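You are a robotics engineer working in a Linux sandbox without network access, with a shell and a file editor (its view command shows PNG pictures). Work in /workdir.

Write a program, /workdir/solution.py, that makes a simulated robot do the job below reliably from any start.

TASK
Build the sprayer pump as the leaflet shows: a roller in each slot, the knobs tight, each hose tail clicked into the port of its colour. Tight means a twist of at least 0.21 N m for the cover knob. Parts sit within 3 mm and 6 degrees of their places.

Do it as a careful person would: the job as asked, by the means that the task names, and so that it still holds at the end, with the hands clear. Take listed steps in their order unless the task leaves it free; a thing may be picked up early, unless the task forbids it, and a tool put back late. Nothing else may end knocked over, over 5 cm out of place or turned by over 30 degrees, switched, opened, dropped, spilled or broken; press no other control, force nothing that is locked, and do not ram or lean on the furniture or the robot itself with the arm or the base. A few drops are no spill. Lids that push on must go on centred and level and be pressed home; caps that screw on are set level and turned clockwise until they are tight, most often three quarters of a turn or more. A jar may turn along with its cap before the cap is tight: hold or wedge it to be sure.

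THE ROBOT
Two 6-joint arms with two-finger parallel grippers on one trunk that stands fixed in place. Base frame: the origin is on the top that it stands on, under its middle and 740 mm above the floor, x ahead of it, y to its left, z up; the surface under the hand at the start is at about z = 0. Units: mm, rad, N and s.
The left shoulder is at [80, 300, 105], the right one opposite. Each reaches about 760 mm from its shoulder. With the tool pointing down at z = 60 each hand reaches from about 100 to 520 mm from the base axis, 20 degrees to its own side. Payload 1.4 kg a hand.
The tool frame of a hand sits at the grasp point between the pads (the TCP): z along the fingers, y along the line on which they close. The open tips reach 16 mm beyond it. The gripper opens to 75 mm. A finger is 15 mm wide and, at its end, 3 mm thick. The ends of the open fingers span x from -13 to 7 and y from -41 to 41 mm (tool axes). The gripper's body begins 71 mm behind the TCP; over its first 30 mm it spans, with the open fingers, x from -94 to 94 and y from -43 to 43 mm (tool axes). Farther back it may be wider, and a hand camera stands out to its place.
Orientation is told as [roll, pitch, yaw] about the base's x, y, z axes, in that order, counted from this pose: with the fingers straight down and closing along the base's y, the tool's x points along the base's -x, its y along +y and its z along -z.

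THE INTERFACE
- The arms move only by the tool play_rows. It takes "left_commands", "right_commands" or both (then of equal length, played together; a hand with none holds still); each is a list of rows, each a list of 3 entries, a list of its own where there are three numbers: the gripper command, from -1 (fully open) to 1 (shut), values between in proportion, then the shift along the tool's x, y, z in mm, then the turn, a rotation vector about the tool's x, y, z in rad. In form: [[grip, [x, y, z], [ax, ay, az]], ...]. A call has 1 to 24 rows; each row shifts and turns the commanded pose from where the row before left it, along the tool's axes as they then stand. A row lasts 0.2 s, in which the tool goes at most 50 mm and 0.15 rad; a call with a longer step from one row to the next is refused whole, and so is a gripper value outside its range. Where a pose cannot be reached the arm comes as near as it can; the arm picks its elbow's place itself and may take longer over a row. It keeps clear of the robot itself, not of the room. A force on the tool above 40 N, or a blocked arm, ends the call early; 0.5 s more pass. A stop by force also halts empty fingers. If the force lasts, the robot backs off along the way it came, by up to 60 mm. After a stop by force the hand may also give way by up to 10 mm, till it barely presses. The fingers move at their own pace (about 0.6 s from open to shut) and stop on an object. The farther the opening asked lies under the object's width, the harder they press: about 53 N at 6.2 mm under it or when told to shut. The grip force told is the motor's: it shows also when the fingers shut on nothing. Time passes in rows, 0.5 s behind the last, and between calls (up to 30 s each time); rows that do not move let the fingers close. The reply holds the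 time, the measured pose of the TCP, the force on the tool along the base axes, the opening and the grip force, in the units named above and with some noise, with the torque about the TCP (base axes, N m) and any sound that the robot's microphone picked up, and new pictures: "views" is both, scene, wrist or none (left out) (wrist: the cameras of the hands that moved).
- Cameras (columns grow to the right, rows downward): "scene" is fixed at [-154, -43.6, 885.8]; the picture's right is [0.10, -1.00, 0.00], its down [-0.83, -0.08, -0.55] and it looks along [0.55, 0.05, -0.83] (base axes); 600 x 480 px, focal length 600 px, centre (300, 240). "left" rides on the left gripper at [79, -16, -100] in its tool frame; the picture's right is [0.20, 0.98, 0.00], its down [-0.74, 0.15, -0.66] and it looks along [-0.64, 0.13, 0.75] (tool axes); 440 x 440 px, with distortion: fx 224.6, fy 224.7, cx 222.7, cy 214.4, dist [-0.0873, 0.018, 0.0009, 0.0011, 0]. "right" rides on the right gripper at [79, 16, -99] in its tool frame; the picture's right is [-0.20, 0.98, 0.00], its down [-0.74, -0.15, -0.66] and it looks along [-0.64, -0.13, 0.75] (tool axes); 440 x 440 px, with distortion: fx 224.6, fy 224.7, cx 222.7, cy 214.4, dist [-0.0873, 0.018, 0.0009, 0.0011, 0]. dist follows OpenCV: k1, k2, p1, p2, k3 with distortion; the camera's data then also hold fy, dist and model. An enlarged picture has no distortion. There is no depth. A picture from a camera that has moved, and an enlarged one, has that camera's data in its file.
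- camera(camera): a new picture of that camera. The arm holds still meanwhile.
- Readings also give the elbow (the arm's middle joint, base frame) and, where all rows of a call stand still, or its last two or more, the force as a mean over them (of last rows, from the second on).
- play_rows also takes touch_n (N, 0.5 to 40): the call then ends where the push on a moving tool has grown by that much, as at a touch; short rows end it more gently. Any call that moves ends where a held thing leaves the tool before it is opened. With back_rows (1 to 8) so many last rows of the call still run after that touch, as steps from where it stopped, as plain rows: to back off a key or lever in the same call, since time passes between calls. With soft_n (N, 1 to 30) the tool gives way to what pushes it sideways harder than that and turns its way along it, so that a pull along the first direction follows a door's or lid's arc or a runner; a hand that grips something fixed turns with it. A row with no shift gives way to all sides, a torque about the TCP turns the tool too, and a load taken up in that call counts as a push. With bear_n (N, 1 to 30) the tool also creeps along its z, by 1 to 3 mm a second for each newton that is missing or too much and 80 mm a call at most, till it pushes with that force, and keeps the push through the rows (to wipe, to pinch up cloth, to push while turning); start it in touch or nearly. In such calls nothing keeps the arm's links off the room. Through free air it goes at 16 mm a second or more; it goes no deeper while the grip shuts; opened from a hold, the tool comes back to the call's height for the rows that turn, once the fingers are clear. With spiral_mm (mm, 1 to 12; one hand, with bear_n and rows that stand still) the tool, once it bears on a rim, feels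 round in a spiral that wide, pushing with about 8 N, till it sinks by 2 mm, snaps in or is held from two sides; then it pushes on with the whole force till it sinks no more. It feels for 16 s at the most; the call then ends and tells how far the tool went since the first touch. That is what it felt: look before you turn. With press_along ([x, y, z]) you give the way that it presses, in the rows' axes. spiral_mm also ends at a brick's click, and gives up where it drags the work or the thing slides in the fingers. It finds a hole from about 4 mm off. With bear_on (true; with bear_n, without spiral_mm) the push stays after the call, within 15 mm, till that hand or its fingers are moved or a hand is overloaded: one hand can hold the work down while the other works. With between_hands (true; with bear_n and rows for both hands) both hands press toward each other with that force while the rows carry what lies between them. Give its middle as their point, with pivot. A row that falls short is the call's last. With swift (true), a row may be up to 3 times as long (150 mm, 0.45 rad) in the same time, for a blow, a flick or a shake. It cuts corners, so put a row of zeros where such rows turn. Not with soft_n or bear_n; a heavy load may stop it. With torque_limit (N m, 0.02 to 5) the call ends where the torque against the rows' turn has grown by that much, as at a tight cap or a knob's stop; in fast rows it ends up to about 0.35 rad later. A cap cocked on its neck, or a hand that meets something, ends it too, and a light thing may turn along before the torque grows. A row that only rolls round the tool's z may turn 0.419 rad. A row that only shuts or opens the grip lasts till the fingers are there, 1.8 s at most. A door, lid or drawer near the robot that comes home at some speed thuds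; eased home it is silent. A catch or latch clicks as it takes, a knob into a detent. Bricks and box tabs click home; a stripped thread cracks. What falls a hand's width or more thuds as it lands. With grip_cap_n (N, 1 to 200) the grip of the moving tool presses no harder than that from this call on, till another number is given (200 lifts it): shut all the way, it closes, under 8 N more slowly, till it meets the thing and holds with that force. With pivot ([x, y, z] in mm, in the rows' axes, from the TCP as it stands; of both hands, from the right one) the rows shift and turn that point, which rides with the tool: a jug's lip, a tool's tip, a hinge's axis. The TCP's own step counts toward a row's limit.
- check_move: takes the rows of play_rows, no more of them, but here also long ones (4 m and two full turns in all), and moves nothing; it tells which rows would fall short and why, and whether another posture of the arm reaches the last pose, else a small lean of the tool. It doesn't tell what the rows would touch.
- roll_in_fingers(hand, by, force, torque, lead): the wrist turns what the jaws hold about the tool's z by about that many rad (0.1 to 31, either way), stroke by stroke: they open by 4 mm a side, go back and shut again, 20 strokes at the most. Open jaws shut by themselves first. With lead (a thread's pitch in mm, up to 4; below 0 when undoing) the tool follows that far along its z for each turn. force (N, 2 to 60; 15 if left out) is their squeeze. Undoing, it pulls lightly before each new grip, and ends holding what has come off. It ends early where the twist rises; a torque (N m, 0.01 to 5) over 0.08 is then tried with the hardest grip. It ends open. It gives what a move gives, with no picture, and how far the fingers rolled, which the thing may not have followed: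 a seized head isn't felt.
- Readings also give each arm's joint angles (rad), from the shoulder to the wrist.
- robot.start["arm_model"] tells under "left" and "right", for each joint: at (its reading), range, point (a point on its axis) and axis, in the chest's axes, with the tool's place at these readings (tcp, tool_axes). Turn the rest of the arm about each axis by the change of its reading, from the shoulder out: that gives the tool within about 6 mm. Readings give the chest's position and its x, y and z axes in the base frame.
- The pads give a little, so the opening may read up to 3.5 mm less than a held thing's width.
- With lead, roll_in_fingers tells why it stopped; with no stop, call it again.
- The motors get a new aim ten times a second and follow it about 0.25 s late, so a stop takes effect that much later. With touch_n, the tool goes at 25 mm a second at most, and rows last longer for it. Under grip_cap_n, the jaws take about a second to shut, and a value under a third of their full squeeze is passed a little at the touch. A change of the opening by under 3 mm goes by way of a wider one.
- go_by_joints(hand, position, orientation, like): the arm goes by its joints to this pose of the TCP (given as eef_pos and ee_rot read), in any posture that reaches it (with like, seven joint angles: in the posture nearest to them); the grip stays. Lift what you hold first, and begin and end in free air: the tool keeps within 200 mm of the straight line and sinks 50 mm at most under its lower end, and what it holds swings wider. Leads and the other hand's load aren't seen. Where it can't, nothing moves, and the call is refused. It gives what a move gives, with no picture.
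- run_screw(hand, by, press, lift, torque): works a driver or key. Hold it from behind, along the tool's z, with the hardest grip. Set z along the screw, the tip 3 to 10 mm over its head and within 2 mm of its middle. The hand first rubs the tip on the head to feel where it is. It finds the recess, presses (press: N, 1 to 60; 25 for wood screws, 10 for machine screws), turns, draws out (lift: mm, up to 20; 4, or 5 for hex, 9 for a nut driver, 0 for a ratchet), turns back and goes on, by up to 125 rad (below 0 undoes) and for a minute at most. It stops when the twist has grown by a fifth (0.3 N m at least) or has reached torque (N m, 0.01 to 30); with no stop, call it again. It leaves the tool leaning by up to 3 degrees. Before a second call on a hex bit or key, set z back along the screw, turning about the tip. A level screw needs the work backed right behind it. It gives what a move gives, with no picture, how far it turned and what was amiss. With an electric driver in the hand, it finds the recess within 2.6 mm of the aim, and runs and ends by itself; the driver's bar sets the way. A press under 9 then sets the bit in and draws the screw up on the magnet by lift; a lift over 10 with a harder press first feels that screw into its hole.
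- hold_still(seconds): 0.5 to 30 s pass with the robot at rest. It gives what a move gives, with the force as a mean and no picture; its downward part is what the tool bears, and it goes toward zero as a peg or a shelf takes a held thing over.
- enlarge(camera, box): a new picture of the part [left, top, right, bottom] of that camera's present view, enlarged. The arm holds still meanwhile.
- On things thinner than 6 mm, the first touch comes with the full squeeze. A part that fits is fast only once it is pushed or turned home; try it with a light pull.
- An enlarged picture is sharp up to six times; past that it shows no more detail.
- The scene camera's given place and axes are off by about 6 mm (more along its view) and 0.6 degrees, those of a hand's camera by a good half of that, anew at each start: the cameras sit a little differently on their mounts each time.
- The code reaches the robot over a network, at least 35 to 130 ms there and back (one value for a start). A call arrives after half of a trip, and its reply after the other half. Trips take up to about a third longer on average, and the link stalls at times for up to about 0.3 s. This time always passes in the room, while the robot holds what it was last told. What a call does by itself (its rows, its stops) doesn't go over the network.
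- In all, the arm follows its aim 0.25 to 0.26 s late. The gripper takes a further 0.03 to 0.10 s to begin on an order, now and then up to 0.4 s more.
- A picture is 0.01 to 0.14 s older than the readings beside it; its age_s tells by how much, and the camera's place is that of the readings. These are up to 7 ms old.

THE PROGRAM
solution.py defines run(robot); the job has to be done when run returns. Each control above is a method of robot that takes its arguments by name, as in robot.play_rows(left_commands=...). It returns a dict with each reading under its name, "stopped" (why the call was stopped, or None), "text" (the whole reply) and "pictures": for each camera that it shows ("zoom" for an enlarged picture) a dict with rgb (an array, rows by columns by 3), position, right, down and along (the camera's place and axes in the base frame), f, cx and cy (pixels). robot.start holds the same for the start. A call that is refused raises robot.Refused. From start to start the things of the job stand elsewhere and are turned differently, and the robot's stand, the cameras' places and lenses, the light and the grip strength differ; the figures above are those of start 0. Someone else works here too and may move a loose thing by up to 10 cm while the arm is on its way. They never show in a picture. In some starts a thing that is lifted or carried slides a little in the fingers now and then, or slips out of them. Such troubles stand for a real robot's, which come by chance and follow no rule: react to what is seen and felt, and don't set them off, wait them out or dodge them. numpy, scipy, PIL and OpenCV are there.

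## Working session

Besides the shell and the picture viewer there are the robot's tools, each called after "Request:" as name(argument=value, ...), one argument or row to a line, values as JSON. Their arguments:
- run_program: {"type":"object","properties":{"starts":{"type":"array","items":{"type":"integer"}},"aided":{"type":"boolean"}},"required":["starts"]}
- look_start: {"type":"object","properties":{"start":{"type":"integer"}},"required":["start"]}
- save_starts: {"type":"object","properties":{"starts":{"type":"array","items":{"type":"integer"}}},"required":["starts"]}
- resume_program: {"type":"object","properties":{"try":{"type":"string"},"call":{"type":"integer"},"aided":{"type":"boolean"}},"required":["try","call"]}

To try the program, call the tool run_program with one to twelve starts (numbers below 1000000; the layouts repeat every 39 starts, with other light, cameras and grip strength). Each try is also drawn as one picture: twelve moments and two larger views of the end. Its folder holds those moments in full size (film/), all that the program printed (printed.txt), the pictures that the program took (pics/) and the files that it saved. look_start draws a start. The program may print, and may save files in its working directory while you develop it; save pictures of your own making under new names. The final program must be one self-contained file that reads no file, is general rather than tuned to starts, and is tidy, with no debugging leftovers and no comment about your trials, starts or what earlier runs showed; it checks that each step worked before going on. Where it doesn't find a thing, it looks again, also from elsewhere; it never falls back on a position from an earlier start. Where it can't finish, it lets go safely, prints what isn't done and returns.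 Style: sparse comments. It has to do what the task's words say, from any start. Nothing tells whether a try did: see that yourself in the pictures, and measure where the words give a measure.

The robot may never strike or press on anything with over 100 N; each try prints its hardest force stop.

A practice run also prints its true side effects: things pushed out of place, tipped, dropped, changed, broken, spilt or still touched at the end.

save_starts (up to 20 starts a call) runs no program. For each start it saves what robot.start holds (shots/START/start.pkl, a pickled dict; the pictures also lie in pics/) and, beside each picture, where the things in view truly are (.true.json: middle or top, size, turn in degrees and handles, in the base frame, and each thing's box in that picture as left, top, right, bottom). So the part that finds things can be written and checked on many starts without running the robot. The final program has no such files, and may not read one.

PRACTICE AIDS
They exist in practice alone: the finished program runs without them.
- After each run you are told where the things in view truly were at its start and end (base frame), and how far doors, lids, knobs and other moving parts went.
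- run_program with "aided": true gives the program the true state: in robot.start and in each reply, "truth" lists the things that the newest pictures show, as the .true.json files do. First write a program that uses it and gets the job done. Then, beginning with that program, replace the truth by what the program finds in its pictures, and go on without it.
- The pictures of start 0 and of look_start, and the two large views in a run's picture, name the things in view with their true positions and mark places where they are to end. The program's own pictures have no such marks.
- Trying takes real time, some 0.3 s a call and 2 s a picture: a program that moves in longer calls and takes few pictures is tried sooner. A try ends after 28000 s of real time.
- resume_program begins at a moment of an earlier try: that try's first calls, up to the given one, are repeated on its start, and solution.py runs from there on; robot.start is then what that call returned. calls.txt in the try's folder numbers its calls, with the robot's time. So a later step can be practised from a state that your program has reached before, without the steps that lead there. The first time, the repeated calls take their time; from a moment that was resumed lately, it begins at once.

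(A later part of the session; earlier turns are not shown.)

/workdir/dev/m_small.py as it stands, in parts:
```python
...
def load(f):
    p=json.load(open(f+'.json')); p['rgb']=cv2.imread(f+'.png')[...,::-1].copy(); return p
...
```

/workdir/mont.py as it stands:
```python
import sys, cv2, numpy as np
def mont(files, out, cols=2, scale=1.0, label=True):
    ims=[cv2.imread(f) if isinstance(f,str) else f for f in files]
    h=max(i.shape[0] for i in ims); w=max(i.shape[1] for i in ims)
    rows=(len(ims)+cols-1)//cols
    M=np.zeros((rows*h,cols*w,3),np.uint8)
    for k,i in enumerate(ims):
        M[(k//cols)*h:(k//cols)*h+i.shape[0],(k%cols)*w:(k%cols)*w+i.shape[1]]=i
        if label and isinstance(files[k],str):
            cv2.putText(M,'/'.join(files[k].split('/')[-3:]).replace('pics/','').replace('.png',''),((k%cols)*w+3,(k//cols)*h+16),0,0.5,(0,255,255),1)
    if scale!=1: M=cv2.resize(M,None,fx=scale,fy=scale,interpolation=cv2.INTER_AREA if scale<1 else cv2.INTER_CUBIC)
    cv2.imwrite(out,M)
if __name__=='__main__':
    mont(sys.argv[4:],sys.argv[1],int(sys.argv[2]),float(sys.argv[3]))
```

View /tmp/a.png

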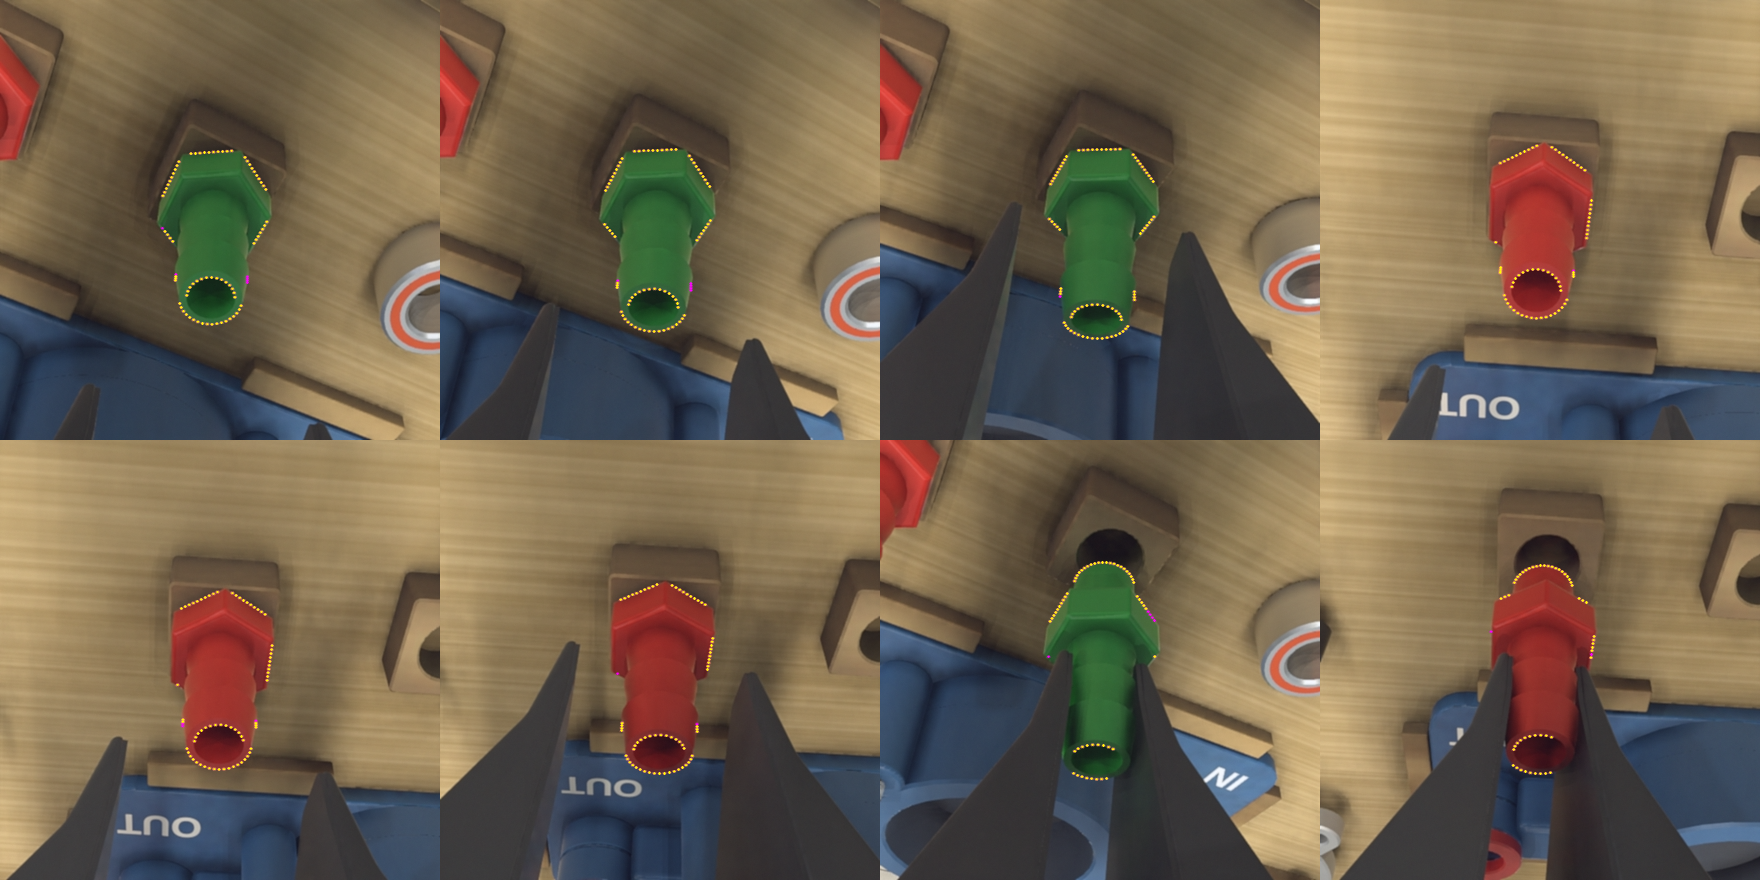

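```bash
cd /workdir && for s in 0 2; do echo == $s; sed -n '/CHECKPOINT landed/,$p' runs/024_start$s/dbg.txt | cut -c1-170 | head -34; done; echo; grep -B14 -A20 'CHECKPOINT tight' runs/024_start2/dbg.txt | cut -c1-190
```

```text
== 0
CHECKPOINT landed call 143
 144  181.4 n21 foot -48.3 -27.2  83.5 lag  -0.5   0.2   0.5 |  -0.5   1.3   2.4 F  -0.3   6.5   3.6 Tz 0.09 s0 1.0 w 29.2 53.2  {'torque_limit': 0.25}
 145  183.2 n3  foot -48.5 -26.7  84.1 lag  -0.6   0.7   1.0 |  -0.5   1.5   2.0 F   1.1  -7.5  -2.8 Tz -0.07 s0 1.0 w 45.0 0.1  
 146  188.0 n21 foot -41.2 -26.2  81.3 lag   5.8   1.3  -1.7 |  -0.6  -0.3  -2.1 F  -1.4   9.0   3.3 Tz -0.06 s0 -1.0 w 45.0 0.1  
  fit v41 knob (-48.30 -27.62 108.28 yaw 93.7 lean 0.87 0.01) d [0.30 1.08 0.99 | 0.05 -0.19 2.03] share 0.89 n 92
   T cover knob [-47.4 -28.1  95. ] yaw -27.0 tilt 0 [83.0, 107.0]
   T cover knob [211.4 -80.4  26. ] yaw 0.0 tilt 0 [14.0, 38.0]
   T cover knob [273.7 -80.4  26. ] yaw 0.0 tilt 0 [14.0, 38.0]
 148  188.8 n1  foot -41.0 -24.5  82.3 lag   5.1   3.2  -2.0 |  -0.1   0.3  -1.3 F   1.2  -1.9  -4.0 Tz -0.07 s0 -1.0 w 45.0 0.1  
 149  189.6 n1  foot -46.3 -26.1  82.5 lag  -0.3   1.7  -1.8 |  -0.3   0.2  -0.2 F  -2.2   8.3   2.6 Tz 0.00 s0 -1.0 w 45.0 0.1  
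 150  190.4 n1  foot -46.1 -26.8  84.0 lag   0.0   0.8  -0.2 |  -0.0   0.3  -0.2 F  -1.2   7.1   0.9 Tz -0.04 s0 -1.0 w 45.0 0.1  
 151  191.7 n3  foot -46.6 -28.4  84.3 lag  -0.6  -0.7   0.0 |  -0.1   0.2   0.0 F  -0.5   9.5   1.5 Tz -0.04 s0 -1.0 w 28.8 52.7  
 152  196.9 n21 foot -49.0 -29.1  84.2 lag  -2.7  -1.4  -0.1 |  -0.2   0.6   2.6 F  -1.7   8.1   0.5 Tz 0.10 s0 1.0 w 28.7 52.8  {'torque_limit': 0.25}
 153  198.7 n3  foot -49.6 -29.1  83.8 lag  -3.4  -1.3  -0.5 |  -0.3   0.6   2.3 F  -0.4   0.4  -0.1 Tz -0.01 s0 1.0 w 45.2 0.1  
 154  203.5 n21 foot -44.2 -30.1  83.8 lag   1.5  -2.4  -0.5 |  -0.3  -0.5  -1.2 F  -2.5   9.3   2.0 Tz -0.07 s0 -1.0 w 45.2 0.0  
  fit v42 knob (-48.20 -27.44 107.11 yaw 94.8 lean 0.73 0.00) d [0.17 -0.13 -1.17 | -0.14 0.00 1.12] share 0.89 n 92
 156  204.3 n1  foot -43.8 -29.6  83.5 lag   1.9  -1.8   0.4 |  -0.2  -0.4  -0.1 F  -2.8   8.5   2.9 Tz -0.06 s0 -1.0 w 45.2 0.1  
 157  205.1 n1  foot -44.2 -28.7  84.1 lag   1.5  -1.0   1.0 |  -0.1  -0.5  -0.1 F   1.8  -6.5  -2.7 Tz -0.09 s0 -1.0 w 45.2 0.0  
 158  205.8 n1  foot -47.0 -27.3  84.8 lag  -1.3   0.3   1.7 |   0.2  -0.3   0.3 F   1.2  -2.9   0.4 Tz -0.07 s0 -1.0 w 45.2 0.1  
 159  206.6 n1  foot -47.5 -27.8  83.8 lag  -1.8  -0.3   0.7 |   0.1  -0.3   0.4 F  -0.4   1.1   2.3 Tz -0.08 s0 -0.2 w 45.2 0.1  
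 160  207.9 n3  foot -47.5 -27.6  83.4 lag  -1.7   0.1   0.3 |  -0.1  -0.3   0.4 F  -2.6   6.2   6.3 Tz -0.02 s0 -0.2 w 29.2 52.4  
 161  212.7 n21 foot -49.3 -28.0  83.4 lag  -3.1  -0.1   0.3 |  -0.5   0.4   3.6 F  -0.5   5.4   2.6 Tz 0.08 s0 1.0 w 29.2 52.8  {'torque_limit': 0.25}
 162  214.5 n3  foot -49.4 -28.2  83.3 lag  -3.3  -0.2   0.2 |  -0.6   0.4   3.2 F  -0.3   0.1   0.5 Tz 0.00 s0 1.0 w 45.1 0.0  
 163  219.3 n21 foot -46.0 -28.2  80.8 lag  -0.4  -0.3  -2.3 |  -0.4  -0.7  -0.9 F  -1.7   8.8   1.8 Tz -0.06 s0 -1.0 w 45.1 0.0  
  fit v43 knob (-48.54 -27.38 106.63 yaw 96.5 lean 0.70 -0.07) d [0.09 0.33 -0.48 | -0.03 -0.07 1.67] share 0.92 n 95
 165  220.2 n1  foot -46.1 -27.3  80.7 lag  -0.5   0.5  -1.9 |  -0.3  -0.6  -0.1 F  -2.5   8.7   2.6 Tz -0.07 s0 -1.0 w 45.1 0.1  
 166  221.5 n3  foot -46.6 -28.0  80.7 lag  -0.9  -0.2  -2.0 |  -0.4  -0.6   0.2 F  -0.8   8.6   2.6 Tz -0.09 s0 -1.0 w 29.3 53.1  
 167  226.3 n21 foot -51.2 -29.0  81.0 lag  -4.8  -1.0  -1.7 |  -0.8   0.8   3.8 F   0.5   6.9   0.4 Tz 0.09 s0 1.0 w 29.2 53.3  {'torque_limit': 0.25}
 168  228.1 n3  foot -51.1 -29.3  80.4 lag  -4.8  -1.1  -2.2 |  -1.0   0.8   3.4 F   0.1   0.8  -0.2 Tz 0.00 s0 1.0 w 45.4 0.0  
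 169  232.9 n21 foot -45.1 -28.6  81.3 lag   0.5  -0.7  -1.4 |  -0.5  -0.5  -1.0 F  -2.3   8.4   3.0 Tz -0.07 s0 -1.0 w 45.4 0.1  
  fit v44 knob (-48.51 -27.26 106.42 yaw 98.6 lean 0.68 -0.16) d [0.11 -0.05 -0.21 | -0.03 -0.09 2.14] share 0.91 n 93
   T cover knob [-47.4 -28.1  94. ] yaw -22.0 tilt 0 [82.0, 106.0]
   T cover knob [211.4 -80.4  26. ] yaw 0.0 tilt 0 [14.0, 38.0]
   T cover knob [273.7 -80.4  26. ] yaw 0.0 tilt 0 [14.0, 38.0]
== 2
CHECKPOINT landed call 153
 154  194.7 n21 foot  -0.5  55.0  84.9 lag   1.0   0.5  -3.7 |  -0.5   0.7   1.8 F   3.0  -8.8  -8.8 Tz 0.12 s0 -1.0 w 29.2 60.0  {'torque_limit': 0.25}
 155  196.0 n3  foot  -0.5  55.3  85.4 lag   0.9   0.7  -3.2 |  -0.3   0.7   0.8 F   0.5   8.3   1.4 Tz 0.09 s0 -1.0 w 45.0 0.0  
 156  200.8 n21 foot  -0.5  58.1  88.5 lag   0.3   2.9  -0.1 |   0.7  -0.1  -1.2 F  -0.3 -11.2  -5.1 Tz -0.06 s0 1.0 w 45.0 0.1  
  fit v41 knob (-0.53 55.32 107.41 yaw 84.9 lean 1.49 -0.46) d [0.55 -0.23 -1.11 | 0.11 0.05 0.07] share 0.82 n 85
   T cover knob [ 0.  54.7 95. ] yaw -36.0 tilt 0 [83.0, 107.0]
   T cover knob [211.4 -80.4  26. ] yaw 0.0 tilt 0 [14.0, 38.0]
   T cover knob [273.7 -80.4  26. ] yaw 0.0 tilt 0 [14.0, 38.0]
 158  201.7 n1  foot  -0.7  59.0  84.5 lag  -0.2   3.2   1.1 |   0.6   1.1  -0.4 F   0.7  -3.8   1.1 Tz -0.02 s0 -1.0 w 45.0 0.1  
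 159  202.4 n1  foot  -1.2  56.8  82.3 lag  -0.9   1.3  -1.1 |  -0.0   0.5  -0.3 F   0.1   5.7   2.6 Tz -0.03 s0 -1.0 w 45.0 0.0  
 160  203.2 n1  foot  -0.5  54.1  79.6 lag  -0.3  -1.0  -3.8 |  -0.6   0.3  -0.2 F   1.1  12.0   4.0 Tz -0.07 s0 -1.0 w 45.0 0.0  
 161  204.0 n1  foot  -0.3  55.6  83.1 lag  -0.2   0.2  -0.3 |  -0.1   0.2  -0.0 F  -0.3  11.5   3.2 Tz -0.07 s0 -0.6 w 45.0 0.0  
 162  205.3 n3  foot  -0.0  54.8  82.9 lag   0.1  -0.5  -0.5 |  -0.2   0.2   0.1 F   0.1  12.3   3.5 Tz -0.07 s0 -1.0 w 29.2 59.5  
 163  211.0 n21 foot  -1.1  54.4  82.5 lag  -0.7  -1.0  -0.9 |  -0.4   0.6   2.0 F   2.2  -4.6  -0.1 Tz 0.09 s0 -1.0 w 29.2 60.1  {'torque_limit': 0.25}
 164  212.3 n3  foot   1.2  55.3  83.3 lag   1.3  -0.1  -0.1 |  -0.1  -0.0   1.0 F   1.3  -5.0  -3.3 Tz 0.08 s0 -1.0 w 45.1 0.2  
 165  217.2 n21 foot   1.9  57.2  85.9 lag   1.4   1.4   2.5 |   0.7  -1.1  -1.1 F   0.6  -2.0   0.3 Tz -0.05 s0 0.6 w 45.1 0.1  
  fit v42 knob (-1.20 54.05 106.65 yaw 85.4 lean 1.44 -0.35) d [-1.33 0.54 -0.77 | -0.06 0.11 0.42] share 0.78 n 81
 167  218.1 n1  foot   1.9  57.2  85.7 lag   1.4   1.3   3.1 |   0.7  -1.1  -0.3 F   0.1  -0.2   2.2 Tz -0.10 s0 0.6 w 45.1 0.1  
 168  219.0 n1  foot   0.3  55.7  84.3 lag   0.3   0.2   1.7 |   0.1  -0.1   0.2 F  -0.2  -1.4   0.9 Tz -0.07 s0 1.0 w 45.1 0.0  
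 169  220.6 n3  foot   0.7  54.0  81.9 lag   0.6  -1.3  -0.7 |  -0.4  -0.2   0.4 F   0.3   9.4   3.1 Tz -0.03 s0 1.0 w 29.4 60.1  
 170  225.8 n21 foot  -1.5  53.5  81.8 lag  -0.8  -1.7  -0.7 |  -0.7   1.2   2.5 F   2.0 -12.6  -2.6 Tz 0.10 s0 -1.0 w 29.0 60.0  {'torque_limit': 0.25}
 171  227.2 n3  foot  -2.1  54.1  82.7 lag  -1.4  -1.1   0.2 |  -0.6   1.2   1.0 F   2.5  -8.5  -3.9 Tz 0.10 s0 -0.2 w 44.8 0.0  
 172  232.1 n21 foot   0.9  57.2  84.7 lag   0.9   1.6   2.0 |   0.1  -0.1  -0.9 F  -0.1 -12.0  -3.5 Tz -0.06 s0 1.0 w 44.8 0.1  
  fit v43 knob (-0.49 54.70 106.93 yaw 85.4 lean 1.59 -0.38) d [0.71 -0.65 0.30 | 0.15 -0.02 -0.01] share 0.81 n 84
 174  233.0 n1  foot   1.1  56.5  84.9 lag   1.1   1.0   2.0 |   0.1  -0.0   0.3 F  -0.5   2.8   2.2 Tz -0.09 s0 1.0 w 44.8 0.0  
 175  233.9 n1  foot   1.4  53.6  82.0 lag   1.3  -1.5  -0.9 |  -0.6  -0.1   0.2 F   0.1  -4.2  -3.1 Tz -0.06 s0 -0.6 w 44.8 0.1  
 176  234.6 n1  foot   0.5  55.2  82.9 lag   0.6  -0.1   0.0 |  -0.3  -0.0   0.3 F   0.9  -8.9  -3.7 Tz -0.06 s0 -0.6 w 44.8 0.0  
 177  236.0 n3  foot   0.7  54.6  83.3 lag   0.8  -0.6   0.4 |  -0.5   0.1   0.4 F   1.4 -12.3  -0.4 Tz -0.05 s0 -0.6 w 29.0 60.0  
 178  240.9 n21 foot  -2.0  53.6  83.2 lag  -1.2  -1.5   0.4 |  -1.0   1.2   2.7 F   2.2 -12.8  -1.1 Tz 0.11 s0 -1.0 w 29.0 60.3  {'torque_limit': 0.25}
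 179  242.2 n3  foot  -1.7  52.0  81.1 lag  -1.1  -2.8  -1.7 |  -1.4   1.0   1.6 F  -0.5  11.1   3.5 Tz 0.05 s0 -1.0 w 44.7 0.1  
 180  247.1 n21 foot   0.3  56.6  84.3 lag   0.2   1.1   1.4 |   0.0  -0.2  -0.7 F  -0.5  -9.9  -4.2 Tz -0.05 s0 -0.2 w 44.7 0.0  
  fit v44 knob (0.47 54.31 105.68 yaw 85.9 lean 1.49 -0.32) d [-0.32 -1.02 -1.22 | -0.10 0.05 0.52] share 0.79 n 82
   T cover knob [ 0.  54.7 94. ] yaw -35.0 tilt 0 [82.0, 106.0]
   T cover knob [211.4 -80.4  26. ] yaw 0.0 tilt 0 [14.0, 38.0]

 267  441.9 n1  foot   0.4  52.1  73.5 lag   0.4  -3.0  -2.5 |  -0.7   0.0   0.2 F  -0.9   9.7   1.6 Tz -0.09 s0 1.0 w 45.2 0.0  
 268  442.7 n1  foot  -0.4  56.8  78.5 lag  -0.3   1.2   2.5 |   0.4   0.1   0.2 F  -0.3   1.4   1.5 Tz -0.11 s0 1.0 w 45.2 0.1  
 269  443.4 n1  foot   0.7  52.7  73.3 lag   0.7  -2.4  -2.7 |  -0.7  -0.0   0.2 F  -0.9  -1.5  -1.7 Tz -0.09 s0 1.0 w 45.2 0.0  
 270  444.2 n1  foot   0.3  56.5  76.9 lag   0.4   1.0   0.9 |   0.1   0.0   0.3 F  -0.7   6.3   2.6 Tz -0.03 s0 0.2 w 45.2 0.0  
 271  445.6 n3  foot   0.4  55.3  77.1 lag   0.6  -0.0   1.1 |  -0.2   0.2   0.4 F  -0.3  -9.6   0.4 Tz -0.06 s0 0.2 w 29.3 60.2  
 272  452.4 n21 foot  -1.1  54.6  76.5 lag  -0.5  -0.7   0.5 |  -0.6   0.9   2.3 F   2.4 -15.7  -4.0 Tz 0.10 s0 -1.0 w 29.3 59.8  {'torque_limit': 0.25}
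 273  453.7 n3  foot  -1.1  55.1  76.8 lag  -0.6  -0.2   0.9 |  -0.4   1.0   1.1 F   0.6  -6.8  -2.0 Tz 0.04 s0 -1.0 w 45.4 0.0  
 274  458.6 n21 foot   0.4  59.2  79.0 lag   0.4   3.3   2.9 |   0.7  -0.0  -0.4 F   0.1  -9.1  -3.5 Tz -0.09 s0 0.2 w 45.4 0.1  
  fit v58 knob (-0.22 54.12 100.11 yaw 92.4 lean 1.35 -0.16) d [0.07 -0.38 0.11 | -0.06 0.10 0.65] share 0.74 n 76
 276  459.5 n1  foot  -0.1  58.2  77.8 lag  -0.0   2.5   1.7 |   0.5   0.1   0.4 F   0.4  -1.7  -0.8 Tz -0.09 s0 1.0 w 45.4 0.0  
 277  460.3 n1  foot  -0.2  53.2  73.1 lag  -0.1  -1.9  -3.0 |  -0.7   0.1   0.4 F   0.3   7.5   1.2 Tz -0.07 s0 1.0 w 45.4 0.0  
 278  461.0 n1  foot  -0.1  55.9  76.2 lag   0.0   0.4   0.1 |   0.1   0.1   0.4 F  -0.3   9.7   3.8 Tz -0.07 s0 0.2 w 45.4 0.1  
 279  462.4 n3  foot  -0.8  55.4  76.6 lag  -0.6   0.0   0.5 |  -0.0   0.3   0.5 F  -0.8 -15.2  -4.7 Tz -0.05 s0 1.0 w 29.3 59.7  
 280  464.9 n21 foot  -1.3  55.5  76.0 lag   0.0   0.0   0.0 |  -0.0  -0.0  -0.0 F  -1.6  -0.8   0.4 Tz -0.19 s0 1.0 w 29.3 59.7 STOP stopped in row 6 (left hand): the torque grew by the amo
CHECKPOINT tight call 280
   T cover knob [ 0.  54.7 88. ] yaw 68.0 tilt 0 [76.0, 100.0]
   T cover knob [211.4 -80.4  26. ] yaw 0.0 tilt 0 [14.0, 38.0]
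   T cover knob [273.7 -80.4  26. ] yaw 0.0 tilt 0 [14.0, 38.0]
 282  465.7 n1  foot  -0.7  55.3  76.0 lag   0.6  -0.0   0.0 |  -0.0  -0.2   3.1 F   1.3  10.6   6.8 Tz 0.32 s0 0.2 w 29.3 60.0  
 283  466.5 n1  foot  -0.4  55.5  76.0 lag   1.1   0.1  -0.0 |   0.2  -0.1   4.3 F   0.4  -0.2   0.5 Tz 0.50 s0 0.2 w 29.3 59.9  
 284  467.2 n1  foot  -0.4  55.4  76.4 lag   1.0   0.1   0.3 |  -0.0  -0.2   4.7 F   0.4  -6.5   0.0 Tz 0.49 s0 0.2 w 29.3 59.6  
 285  468.2 n1  foot  -0.7  55.7  75.9 lag   0.8   0.2  -0.1 |   0.2  -0.0   4.6 F   0.4 -11.2  -1.5 Tz 0.56 s0 1.0 w 29.3 59.4  
 286  469.0 n1  foot  -0.3  55.6  76.3 lag   1.2   0.3   0.2 |   0.0  -0.2   5.4 F   1.6  -6.9  -0.1 Tz 0.62 s0 0.2 w 29.3 59.8  
 287  469.7 n1  foot  -0.4  55.7  76.1 lag   1.0   0.4   0.1 |  -0.0  -0.2   5.7 F   2.0 -13.2  -2.3 Tz 0.67 s0 -0.2 w 29.3 60.0  
 288  470.5 n1  foot   0.1  55.8  75.7 lag   1.7   0.4  -0.3 |   0.3  -0.1   5.9 F   2.1 -12.4  -1.7 Tz 0.76 s0 -0.2 w 29.3 60.2  
 289  471.3 n1  foot   0.3  55.5  76.3 lag   1.8   0.1   0.3 |   0.0  -0.2   6.5 F   0.8   4.3   1.6 Tz 0.85 s0 0.2 w 29.3 60.1  
 290  472.0 n1  foot   0.6  55.5  76.0 lag   2.2   0.2  -0.0 |  -0.0  -0.2   7.0 F   0.8   9.8   6.5 Tz 0.96 s0 0.2 w 29.3 59.9  
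 291  472.9 n1  foot   0.7  55.5  75.9 lag   2.4   0.1  -0.1 |  -0.0  -0.2   7.4 F   1.9   7.9   4.9 Tz 0.96 s0 -0.2 w 29.3 60.3  
 292  473.7 n1  foot   0.5  55.5  76.0 lag   2.2   0.2  -0.0 |  -0.0  -0.2   7.9 F   2.1  -2.4  -0.4 Tz 1.02 s0 -0.2 w 29.3 60.1  
 293  474.5 n1  foot   0.4  55.6  75.9 lag   2.0   0.2  -0.1 |   0.1  -0.3   8.1 F   1.1   3.3   1.6 Tz 1.12 s0 -0.2 w 29.3 59.8  
 294  475.2 n1  foot   1.0  55.7  75.9 lag   2.7   0.3  -0.1 |  -0.1  -0.3   8.4 F   2.5   0.8  -0.2 Tz 1.21 s0 -1.0 w 29.3 60.1  
 295  476.0 n1  foot   1.2  56.3  75.7 lag   2.8   0.8  -0.3 |   0.0  -0.3   8.1 F   1.6  -2.8  -0.1 Tz 1.09 s0 -1.0 w 29.3 59.6  
   T cover knob [ 0.  54.7 88. ] yaw 32.0 tilt 0 [76.0, 100.0]
   T cover knob [211.4 -80.4  26. ] yaw 0.0 tilt 0 [14.0, 38.0]
   T cover knob [273.7 -80.4  26. ] yaw 0.0 tilt 0 [14.0, 38.0]
```

```bash
cd /workdir && grep -n "seated_rotor\|closed_pump\|fit v.* cover\|fit v.* bearing" runs/023_start0/dbg.txt | cut -c1-150 | tail -32; for s in 0 2 3; do grep -B12 'CHECKPOINT landed' runs/024_start$s/dbg.txt | cut -c1-170; done
```

```text
94:  fit v22 bearing (-60.08 -108.07 32.94 yaw 0.4 lean -0.05 0.16) d [-0.31 0.87 -1.06 | -0.16 -0.05 0.37] share 0.89 n 105
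96:  fit v23 cover (16.82 243.43 51.16 yaw -40.2 lean 0.29 -0.19) d [-0.01 0.23 0.16 | -0.04 0.35 -1.03] share 0.60 n 27
97:  fit v23 cover (24.10 246.42 51.15 yaw 80.5 lean 0.39 -0.29) d [0.23 -1.11 0.15 | 0.43 -0.22 0.28] share 0.65 n 30
104:  fit v24 cover (206.37 45.88 50.07 yaw -0.1 lean 0.41 -0.47) d [0.37 0.34 -0.93 | 0.47 0.41 -0.07] share 0.92 n 183
105:  fit v24 cover (206.26 45.64 50.28 yaw -0.1 lean 0.41 -0.42) d [0.06 2.44 -0.72 | 0.40 0.42 4.64] share 0.92 n 183
187:  fit v38 seated_rotor (-0.55 -5.23 116.82 yaw 0.3 lean 0.07 0.01) d [0.21 0.40 0.26 | 0.03 0.06 0.37] share 0.65 n 71
228:  fit v45 seated_rotor (0.05 -5.39 116.81 yaw 1.1 lean -0.02 0.01) d [0.04 0.25 -0.15 | -0.01 -0.06 0.52] share 0.61 n 59
277:  fit v52 seated_rotor (0.06 -5.31 116.62 yaw 0.3 lean 0.17 0.18) d [-0.07 0.79 -0.02 | -0.05 0.09 -0.49] share 0.62 n 53
337:  fit v59 seated_rotor (0.23 -5.08 116.83 yaw 0.8 lean 0.02 0.19) d [-0.03 0.09 0.03 | 0.07 0.01 0.32] share 0.74 n 68
379:  fit v66 seated_rotor (-0.51 -4.99 116.78 yaw 0.2 lean 0.01 -0.08) d [-0.10 0.36 0.27 | 0.05 0.04 -0.42] share 0.81 n 78
422:  fit v73 seated_rotor (0.23 -5.21 117.16 yaw 0.5 lean -0.28 -0.10) d [-0.11 -0.11 0.30 | 0.04 -0.10 0.17] share 0.74 n 73
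451:  fit v74 cover (205.26 44.82 51.48 yaw -0.1 lean -0.14 -0.42) d [-0.23 -0.19 0.48 | 0.42 -0.14 0.02] share 0.94 n 218
452:  fit v74 cover (205.30 44.90 51.46 yaw 5.7 lean -0.61 -0.27) d [-0.20 -0.09 0.46 | 0.21 -0.64 -0.00] share 0.65 n 150
455:  fit v75 cover (205.41 43.45 51.30 yaw -0.1 lean 0.01 -0.26) d [0.15 0.32 -0.17 | 0.26 0.01 0.00] share 0.91 n 202
456:  fit v75 cover (205.44 43.56 51.25 yaw 5.8 lean -0.41 -0.10) d [-0.62 0.50 -0.23 | 0.06 -0.42 0.09] share 0.62 n 137
461:  fit v76 cover (204.89 43.43 52.11 yaw -0.0 lean -0.02 -0.35) d [-0.52 -0.86 0.81 | 0.35 -0.02 0.03] share 0.89 n 181
462:  fit v76 cover (205.02 43.42 52.15 yaw 5.6 lean -0.44 -0.22) d [-0.47 -0.82 0.84 | 0.18 -0.46 -0.07] share 0.63 n 130
465:  fit v77 cover (207.09 45.49 72.09 yaw 0.0 lean -0.35 -1.14) d [1.16 -0.36 0.45 | 0.37 -0.16 0.03] share 0.87 n 172
470:  fit v78 cover (0.67 -11.11 152.51 yaw 0.4 lean -0.01 1.13) d [0.13 0.25 0.06 | 0.03 0.06 -0.04] share 0.91 n 179
487:  fit v80 cover (0.26 -4.38 122.90 yaw 0.3 lean -0.29 1.17) d [-0.00 0.20 0.20 | -0.10 -0.09 -0.09] share 0.94 n 185
519:  fit v82 bearing (-60.84 -109.77 34.51 yaw 0.4 lean -0.08 0.17) d [0.11 -0.83 0.51 | -0.17 -0.08 -0.01] share 0.95 n 110
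522:  fit v83 bearing (-61.10 -109.76 34.68 yaw 0.5 lean -0.06 0.06) d [0.12 0.01 0.17 | -0.06 -0.06 0.11] share 0.99 n 115
528:  fit v84 bearing (-60.52 -111.11 35.20 yaw 1.3 lean -0.09 0.19) d [0.19 -0.60 0.53 | -0.19 -0.09 0.86] share 0.94 n 109
531:  fit v85 bearing (-61.83 -111.56 53.41 yaw 1.5 lean -0.03 -0.01) d [-0.34 -0.02 0.08 | -0.34 -0.08 0.02] share 0.95 n 101
536:  fit v86 bearing (0.04 -6.01 150.55 yaw -7.8 lean -0.56 -0.17) d [0.12 0.18 -0.96 | -0.13 -0.05 -0.00] share 0.93 n 99
538:  fit v87 closed_pump (0.16 0.57 -0.13 yaw -0.1 lean 0.06 0.47) d [0.37 0.67 -0.40 | -0.45 0.13 -0.23] share 0.80 n 246
556:  fit v88 bearing (0.33 -4.90 123.07 yaw -8.0 lean -0.46 2.00) d [0.15 -0.27 0.00 | -0.00 -0.06 -0.00] share 0.94 n 100
558:  fit v89 closed_pump (0.48 -0.44 0.41 yaw -0.1 lean -0.00 0.56) d [0.32 -1.01 0.53 | -0.09 -0.07 -0.03] share 0.79 n 228
605:  fit v95 closed_pump (-1.35 -0.47 -0.84 yaw 0.6 lean 1.04 0.19) d [-1.83 -0.02 -1.25 | 0.37 1.05 0.79] share 0.83 n 195
624:  fit v98 closed_pump (-1.62 -0.16 -0.39 yaw 0.7 lean 1.02 0.19) d [-0.28 0.30 0.44 | 0.00 -0.02 0.03] share 0.82 n 159
646:  fit v100 closed_pump (-0.42 -0.37 -1.65 yaw 0.6 lean 1.16 0.41) d [1.22 -0.22 -1.24 | -0.22 0.14 -0.05] share 0.84 n 155
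660:  fit v102 closed_pump (0.26 -0.89 -1.11 yaw -0.2 lean 0.04 0.49) d [0.67 -0.54 0.55 | -0.09 -1.12 -0.84] share 0.88 n 205
 137  174.1 n1  foot -48.1 -27.6  83.5 lag  -0.9  -0.2  -0.7 |  -0.5   0.0   0.1 F  -3.4   7.4   6.3 Tz -0.04 s0 1.0 w 29.2 52.1  
 138  174.8 n1  foot -48.0 -27.5  83.2 lag  -0.6  -0.1  -0.5 |  -0.5   0.1  -0.1 F  -5.8   6.0   6.6 Tz -0.02 s0 1.0 w 29.2 53.0  
 139  175.6 n1  foot -48.0 -27.5  83.2 lag  -0.6  -0.1  -0.1 |  -0.5   0.1  -0.1 F  -5.0   5.3   7.1 Tz 0.02 s0 1.0 w 29.2 52.9  
 140  176.3 n1  foot -47.7 -27.7  83.4 lag  -0.3  -0.3   0.5 |  -0.4   0.3  -0.2 F  -5.1   0.6   6.7 Tz 0.00 s0 1.0 w 29.2 52.8  
6.905833687158037
  fit v39 knob (-47.22 -27.89 107.28 yaw 91.7 lean 0.81 0.20) d [-0.33 -0.09 -0.14 | -0.01 -0.11 -0.95] share 0.89 n 85
  hold (tool frame) top [-0.32  0.22  4.66] foot [ 0.75  0.22 28.64] vs plan [-0.33 -0.27 2.34 | 0.84 -0.31 -1.06]
  fit v40 closed_pump (0.65 0.06 -0.99 yaw 0.5 lean 0.46 0.12) d [1.21 -0.78 -0.81 | -0.20 -0.05 -0.00] share 0.76 n 182
  ERR knob ahead 1.72 aside -0.12 z 0.82
   T cover knob [-47.4 -28.1  95. ] yaw 92.0 tilt 0 [83.0, 108.0]
   T cover knob [211.4 -80.4  26. ] yaw 0.0 tilt 0 [14.0, 38.0]
   T cover knob [273.7 -80.4  26. ] yaw 0.0 tilt 0 [14.0, 38.0]
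CHECKPOINT landed call 143
 147  186.4 n1  foot  -0.6  55.0  85.2 lag   0.0   0.7  -4.3 |  -0.3  -0.0   0.1 F  -0.6  11.3   2.6 Tz -0.10 s0 0.2 w 29.2 59.5  
 148  187.2 n1  foot  -0.6  54.9  85.0 lag  -0.0   0.6  -4.0 |  -0.3  -0.0   0.1 F   0.4  12.1   4.0 Tz -0.03 s0 0.2 w 29.2 59.7  
 149  188.0 n1  foot  -1.0  54.8  85.0 lag  -0.3   0.5  -3.8 |  -0.2   0.1   0.2 F  -0.6  14.0   4.6 Tz 0.01 s0 0.2 w 29.2 60.5  
 150  188.7 n1  foot  -1.4  54.8  85.0 lag  -0.7   0.4  -3.8 |  -0.1   0.1   0.3 F   0.2  14.0   4.9 Tz -0.01 s0 1.0 w 29.2 60.0  
8.655893094984933
  fit v39 knob (-0.79 54.79 108.53 yaw 84.9 lean 1.38 -0.51) d [-0.08 -0.46 -0.42 | 1.13 -0.65 -0.53] share 0.70 n 69
  hold (tool frame) top [-1.76  0.13  6.49] foot [ 4.29  0.15 29.71] vs plan [-0.53 -1.01 0.61 | 2.45 -0.88 -1.12]
  fit v40 closed_pump (-0.75 0.27 -0.07 yaw -0.1 lean 0.38 0.11) d [0.04 0.99 -0.20 | 0.03 0.14 -0.20] share 0.78 n 235
  ERR knob ahead 0.90 aside 0.51 z 1.70
   T cover knob [ 0.  54.7 95. ] yaw 84.0 tilt 0 [83.0, 108.0]
   T cover knob [211.4 -80.4  26. ] yaw 0.0 tilt 0 [14.0, 38.0]
   T cover knob [273.7 -80.4  26. ] yaw 0.0 tilt 0 [14.0, 38.0]
CHECKPOINT landed call 153
 184  212.7 n1  foot  47.5 -27.5  83.5 lag  -0.1  -0.0   2.1 |  -0.3  -0.2  -0.5 F  -2.8   3.8   4.0 Tz -0.05 s0 1.0 w 28.8 57.3  
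 185  213.5 n1  foot  47.5 -27.5  83.5 lag  -0.1  -0.0   2.2 |  -0.3  -0.2  -0.5 F  -2.6   4.2   4.7 Tz -0.06 s0 1.0 w 28.8 57.0  
 186  214.3 n1  foot  47.5 -27.5  83.5 lag  -0.1  -0.0   2.2 |  -0.3  -0.2  -0.4 F  -2.7   3.6   3.1 Tz 0.00 s0 1.0 w 28.8 57.6  
 187  215.0 n1  foot  47.5 -27.6  83.2 lag  -0.1  -0.1   2.3 |  -0.3  -0.1  -0.4 F  -2.2   7.9   7.9 Tz -0.03 s0 1.0 w 28.8 58.3  
7.266306944811433
  fit v39 knob (47.84 -27.39 107.40 yaw 76.4 lean 0.38 0.20) d [0.05 -0.29 0.19 | 0.25 -0.33 -0.35] share 0.81 n 76
  hold (tool frame) top [1.26 0.17 6.38] foot [ 0.88  0.28 30.38] vs plan [-0.54 -1.15 0.62 | 0.94 -0.02 -0.80]
  fit v40 closed_pump (0.96 0.19 -0.35 yaw -0.3 lean 0.14 0.29) d [1.27 0.20 -0.09 | -0.01 -0.13 -0.08] share 0.93 n 165
  ERR knob ahead 0.69 aside -0.00 z 0.73
   T cover knob [ 47.4 -28.1  95. ] yaw 76.0 tilt 0 [83.0, 108.0]
   T cover knob [211.4 -80.4  26. ] yaw 0.0 tilt 0 [14.0, 38.0]
   T cover knob [273.7 -80.4  26. ] yaw 0.0 tilt 0 [14.0, 38.0]
CHECKPOINT landed call 190
```

```bash
cd /workdir && python3 mont.py /tmp/a.png 4 1 runs/023_start0/v/{052,066,073,079,087,089,095,102}.jpg
```

```text
(no output)
```

View /tmp/a.png

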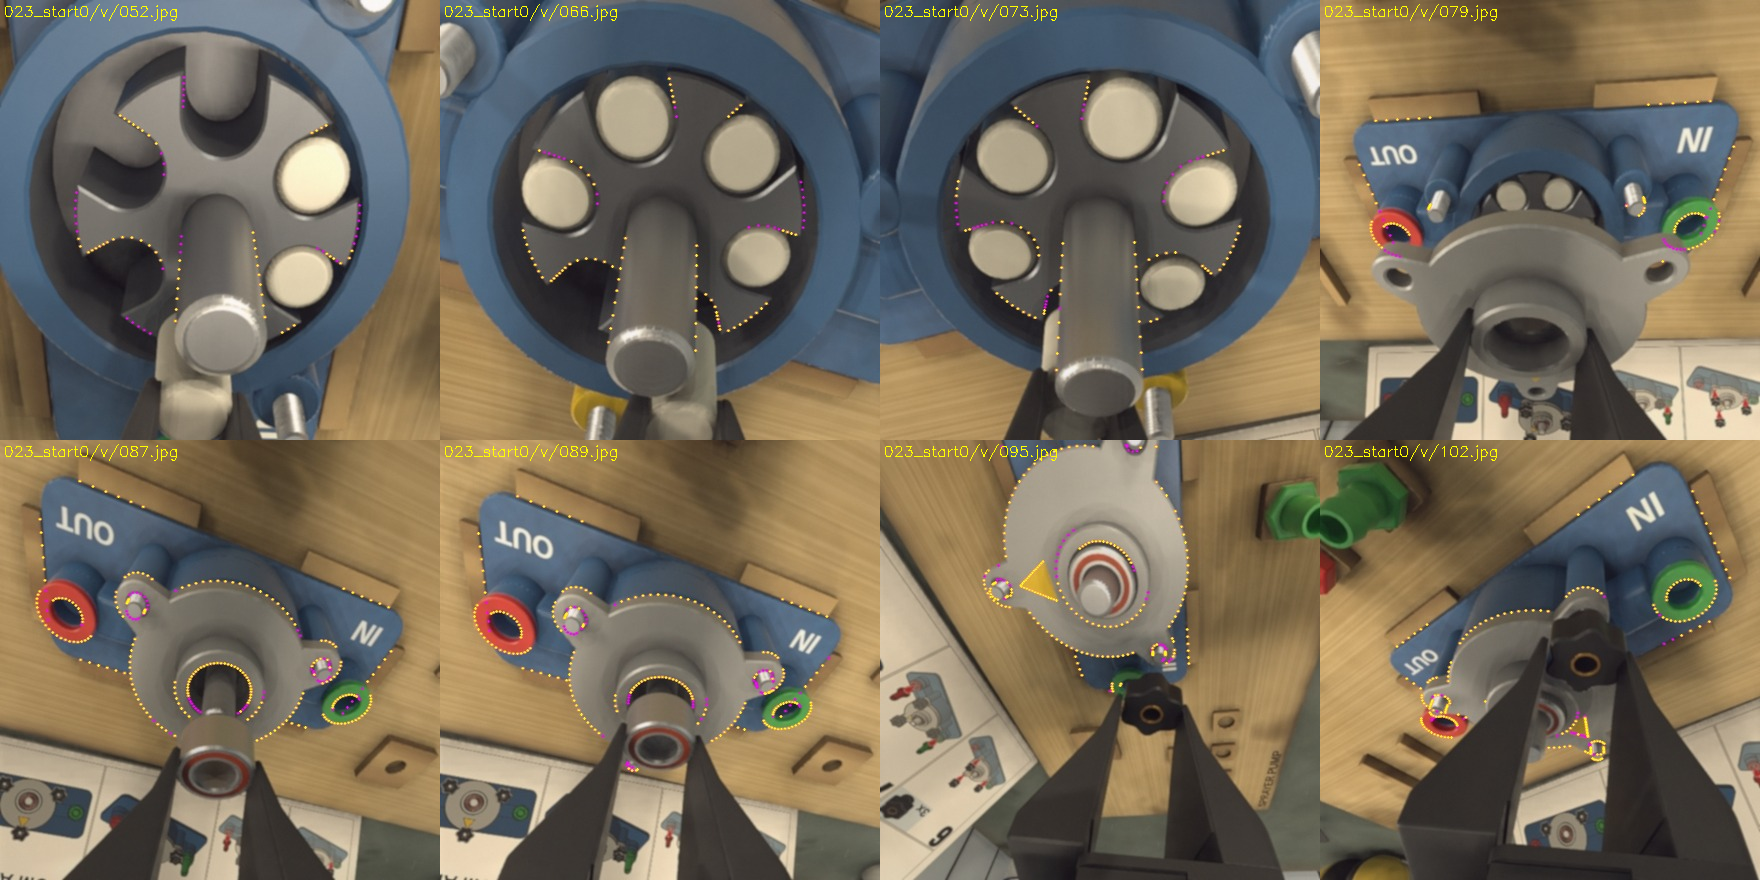

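```bash
cd /workdir && grep -h "heard" runs/02*/dbg.txt | sed 's/.*heard/heard/' | sort | uniq -c; grep -h "STOP" runs/0[12]*/dbg.txt | sed 's/.*STOP//' | cut -c1-260 | sed 's/[0-9.]\+/N/g' | sort | uniq -c | sort -rn | head -20; cat shots/0/pics/000_scene.true.json 2>/dev/null | head -c 1500; ls shots/0 shots/0/pics
```

```text
      1 heard: pop 
      2 heard: snap 
      2  stopped in row N (left hand): the torque grew by the amount asked; the commanded pose is now the measured one {'torque_limit': N}
{"time_s": 0.0, "things": [{"name": "rotor", "centre": [537.0, 134.0, 60.0], "size": [62.0, 65.0, 92.0], "yaw": -135.0, "tilt": 0, "foot_top_z": [14.0, 106.0], "box": [222, 149, 259, 196]}, {"name": "roller", "centre": [527.0, 258.0, 30.0], "size": [16.0, 16.0, 31.0], "yaw": -135.0, "tilt": 0, "foot_top_z": [14.0, 45.0], "box": [168, 171, 179, 187]}, {"name": "roller", "centre": [491.0, 223.0, 30.0], "size": [16.0, 16.0, 31.0], "yaw": -135.0, "tilt": 0, "foot_top_z": [14.0, 45.0], "box": [183, 188, 194, 203]}, {"name": "roller", "centre": [456.0, 187.0, 30.0], "size": [16.0, 16.0, 31.0], "yaw": -135.0, "tilt": 0, "foot_top_z": [14.0, 45.0], "box": [199, 205, 210, 221]}, {"name": "roller", "centre": [490.0, 295.0, 30.0], "size": [16.0, 16.0, 31.0], "yaw": -135.0, "tilt": 0, "foot_top_z": [14.0, 45.0], "box": [151, 188, 156, 201]}, {"name": "roller", "centre": [455.0, 260.0, 30.0], "size": [16.0, 16.0, 31.0], "yaw": -135.0, "tilt": 0, "foot_top_z": [14.0, 45.0], "box": [158, 203, 170, 218]}, {"name": "roller", "centre": [419.0, 224.0, 30.0], "size": [16.0, 16.0, 31.0], "yaw": -135.0, "tilt": 0, "foot_top_z": [14.0, 45.0], "box": [174, 220, 186, 236]}, {"name": "pump cover", "centre": [261.0, -140.0, 39.0], "size": [115.0, 113.0, 25.0], "yaw": -135.0, "tilt": 0, "foot_top_z":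 [26.0, 51.0], "box": [344, 304, 416, 373]}, {"name": "bearing", "centre": [329.0, 166.0, 24.0], "size": [32.0, 32.0, 20.0], "yaw": -135.0, "tilt": 0, "foot_top_z": [14.0, 34.0], "box": [193, 267, 214, 289]}shots/0:
pics
start.pkl

shots/0/pics:
000_left.json
000_left.png
000_left.true.json
000_right.json
000_right.png
000_right.true.json
000_scene.json
000_scene.png
000_scene.true.json
```

```bash
cd /workdir && python3 - <<'E'
import json,glob
for s in range(20):
    T=json.load(open(f'shots/{s}/pics/000_scene.true.json'))['things']
    print(s,[(t['name'][:6],t['centre'][:2],t['yaw']) for t in T if t['name'] in('rotor','pump cover')],[ (t['name'],t['centre'][:2]) for t in T if not any(k in t['name'] for k in('rotor','roller','cover','bearing','tail'))])
E
```

```text
0 [('rotor', [537.0, 134.0], -135.0), ('pump c', [261.0, -140.0], -135.0)] [('lid', [315.0, -428.0]), ('spray can', [315.0, -428.0])]
1 [('rotor', [537.0, 134.0], -135.0), ('pump c', [261.0, -140.0], -135.0)] [('lid', [315.0, -428.0]), ('spray can', [315.0, -428.0]), ('ear defenders', [159.0, -499.0])]
2 [('rotor', [537.0, 134.0], -135.0), ('pump c', [261.0, -140.0], -135.0)] [('lid', [315.0, -428.0]), ('spray can', [315.0, -428.0])]
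3 [('rotor', [537.0, 134.0], -135.0), ('pump c', [261.0, -140.0], -135.0)] [('lid', [315.0, -428.0]), ('spray can', [315.0, -428.0])]
4 [('rotor', [537.0, 134.0], -135.0), ('pump c', [261.0, -140.0], -135.0)] [('lid', [315.0, -428.0]), ('spray can', [315.0, -428.0])]
5 [('rotor', [537.0, 134.0], -135.0), ('pump c', [261.0, -140.0], -135.0)] [('lid', [315.0, -428.0]), ('spray can', [315.0, -428.0]), ('pump body', [370.0, 40.0])]
6 [('rotor', [537.0, 134.0], -135.0), ('pump c', [261.0, -140.0], -135.0)] [('lid', [315.0, -428.0]), ('spray can', [315.0, -428.0])]
7 [('rotor', [537.0, 134.0], -135.0), ('pump c', [261.0, -140.0], -135.0)] [('lid', [315.0, -428.0]), ('spray can', [315.0, -428.0])]
8 [('rotor', [537.0, 134.0], -135.0), ('pump c', [261.0, -140.0], -135.0)] [('lid', [315.0, -428.0]), ('spray can', [315.0, -428.0])]
9 [('rotor', [537.0, 134.0], -135.0), ('pump c', [261.0, -140.0], -135.0)] [('lid', [315.0, -428.0]), ('spray can', [315.0, -428.0])]
10 [('rotor', [537.0, 134.0], -135.0), ('pump c', [261.0, -140.0], -135.0)] [('lid', [315.0, -428.0]), ('spray can', [315.0, -428.0])]
11 [('rotor', [537.0, 134.0], -135.0), ('pump c', [261.0, -140.0], -135.0)] [('lid', [315.0, -428.0]), ('spray can', [315.0, -428.0])]
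12 [('rotor', [537.0, 134.0], -135.0), ('pump c', [261.0, -140.0], -135.0)] [('lid', [315.0, -428.0]), ('spray can', [315.0, -428.0])]
13 [('rotor', [537.0, 134.0], -135.0), ('pump c', [261.0, -140.0], -135.0)] [('lid', [315.0, -428.0]), ('spray can', [315.0, -428.0])]
14 [('rotor', [537.0, 134.0], -135.0), ('pump c', [261.0, -140.0], -135.0)] [('lid', [315.0, -428.0]), ('spray can', [315.0, -428.0])]
15 [('rotor', [537.0, 134.0], -135.0), ('pump c', [261.0, -140.0], -135.0)] [('lid', [315.0, -428.0]), ('spray can', [315.0, -428.0])]
16 [('rotor', [537.0, 134.0], -135.0), ('pump c', [261.0, -140.0], -135.0)] [('lid', [315.0, -428.0]), ('spray can', [315.0, -428.0])]
17 [('rotor', [537.0, 134.0], -135.0), ('pump c', [261.0, -140.0], -135.0)] [('lid', [315.0, -428.0]), ('spray can', [315.0, -428.0])]
18 [('rotor', [537.0, 134.0], -135.0), ('pump c', [261.0, -140.0], -135.0)] [('lid', [315.0, -428.0]), ('spray can', [315.0, -428.0]), ('ear defenders', [159.0, -499.0])]
19 [('rotor', [537.0, 134.0], -135.0), ('pump c', [261.0, -140.0], -135.0)] [('lid', [315.0, -428.0]), ('spray can', [315.0, -428.0])]
```

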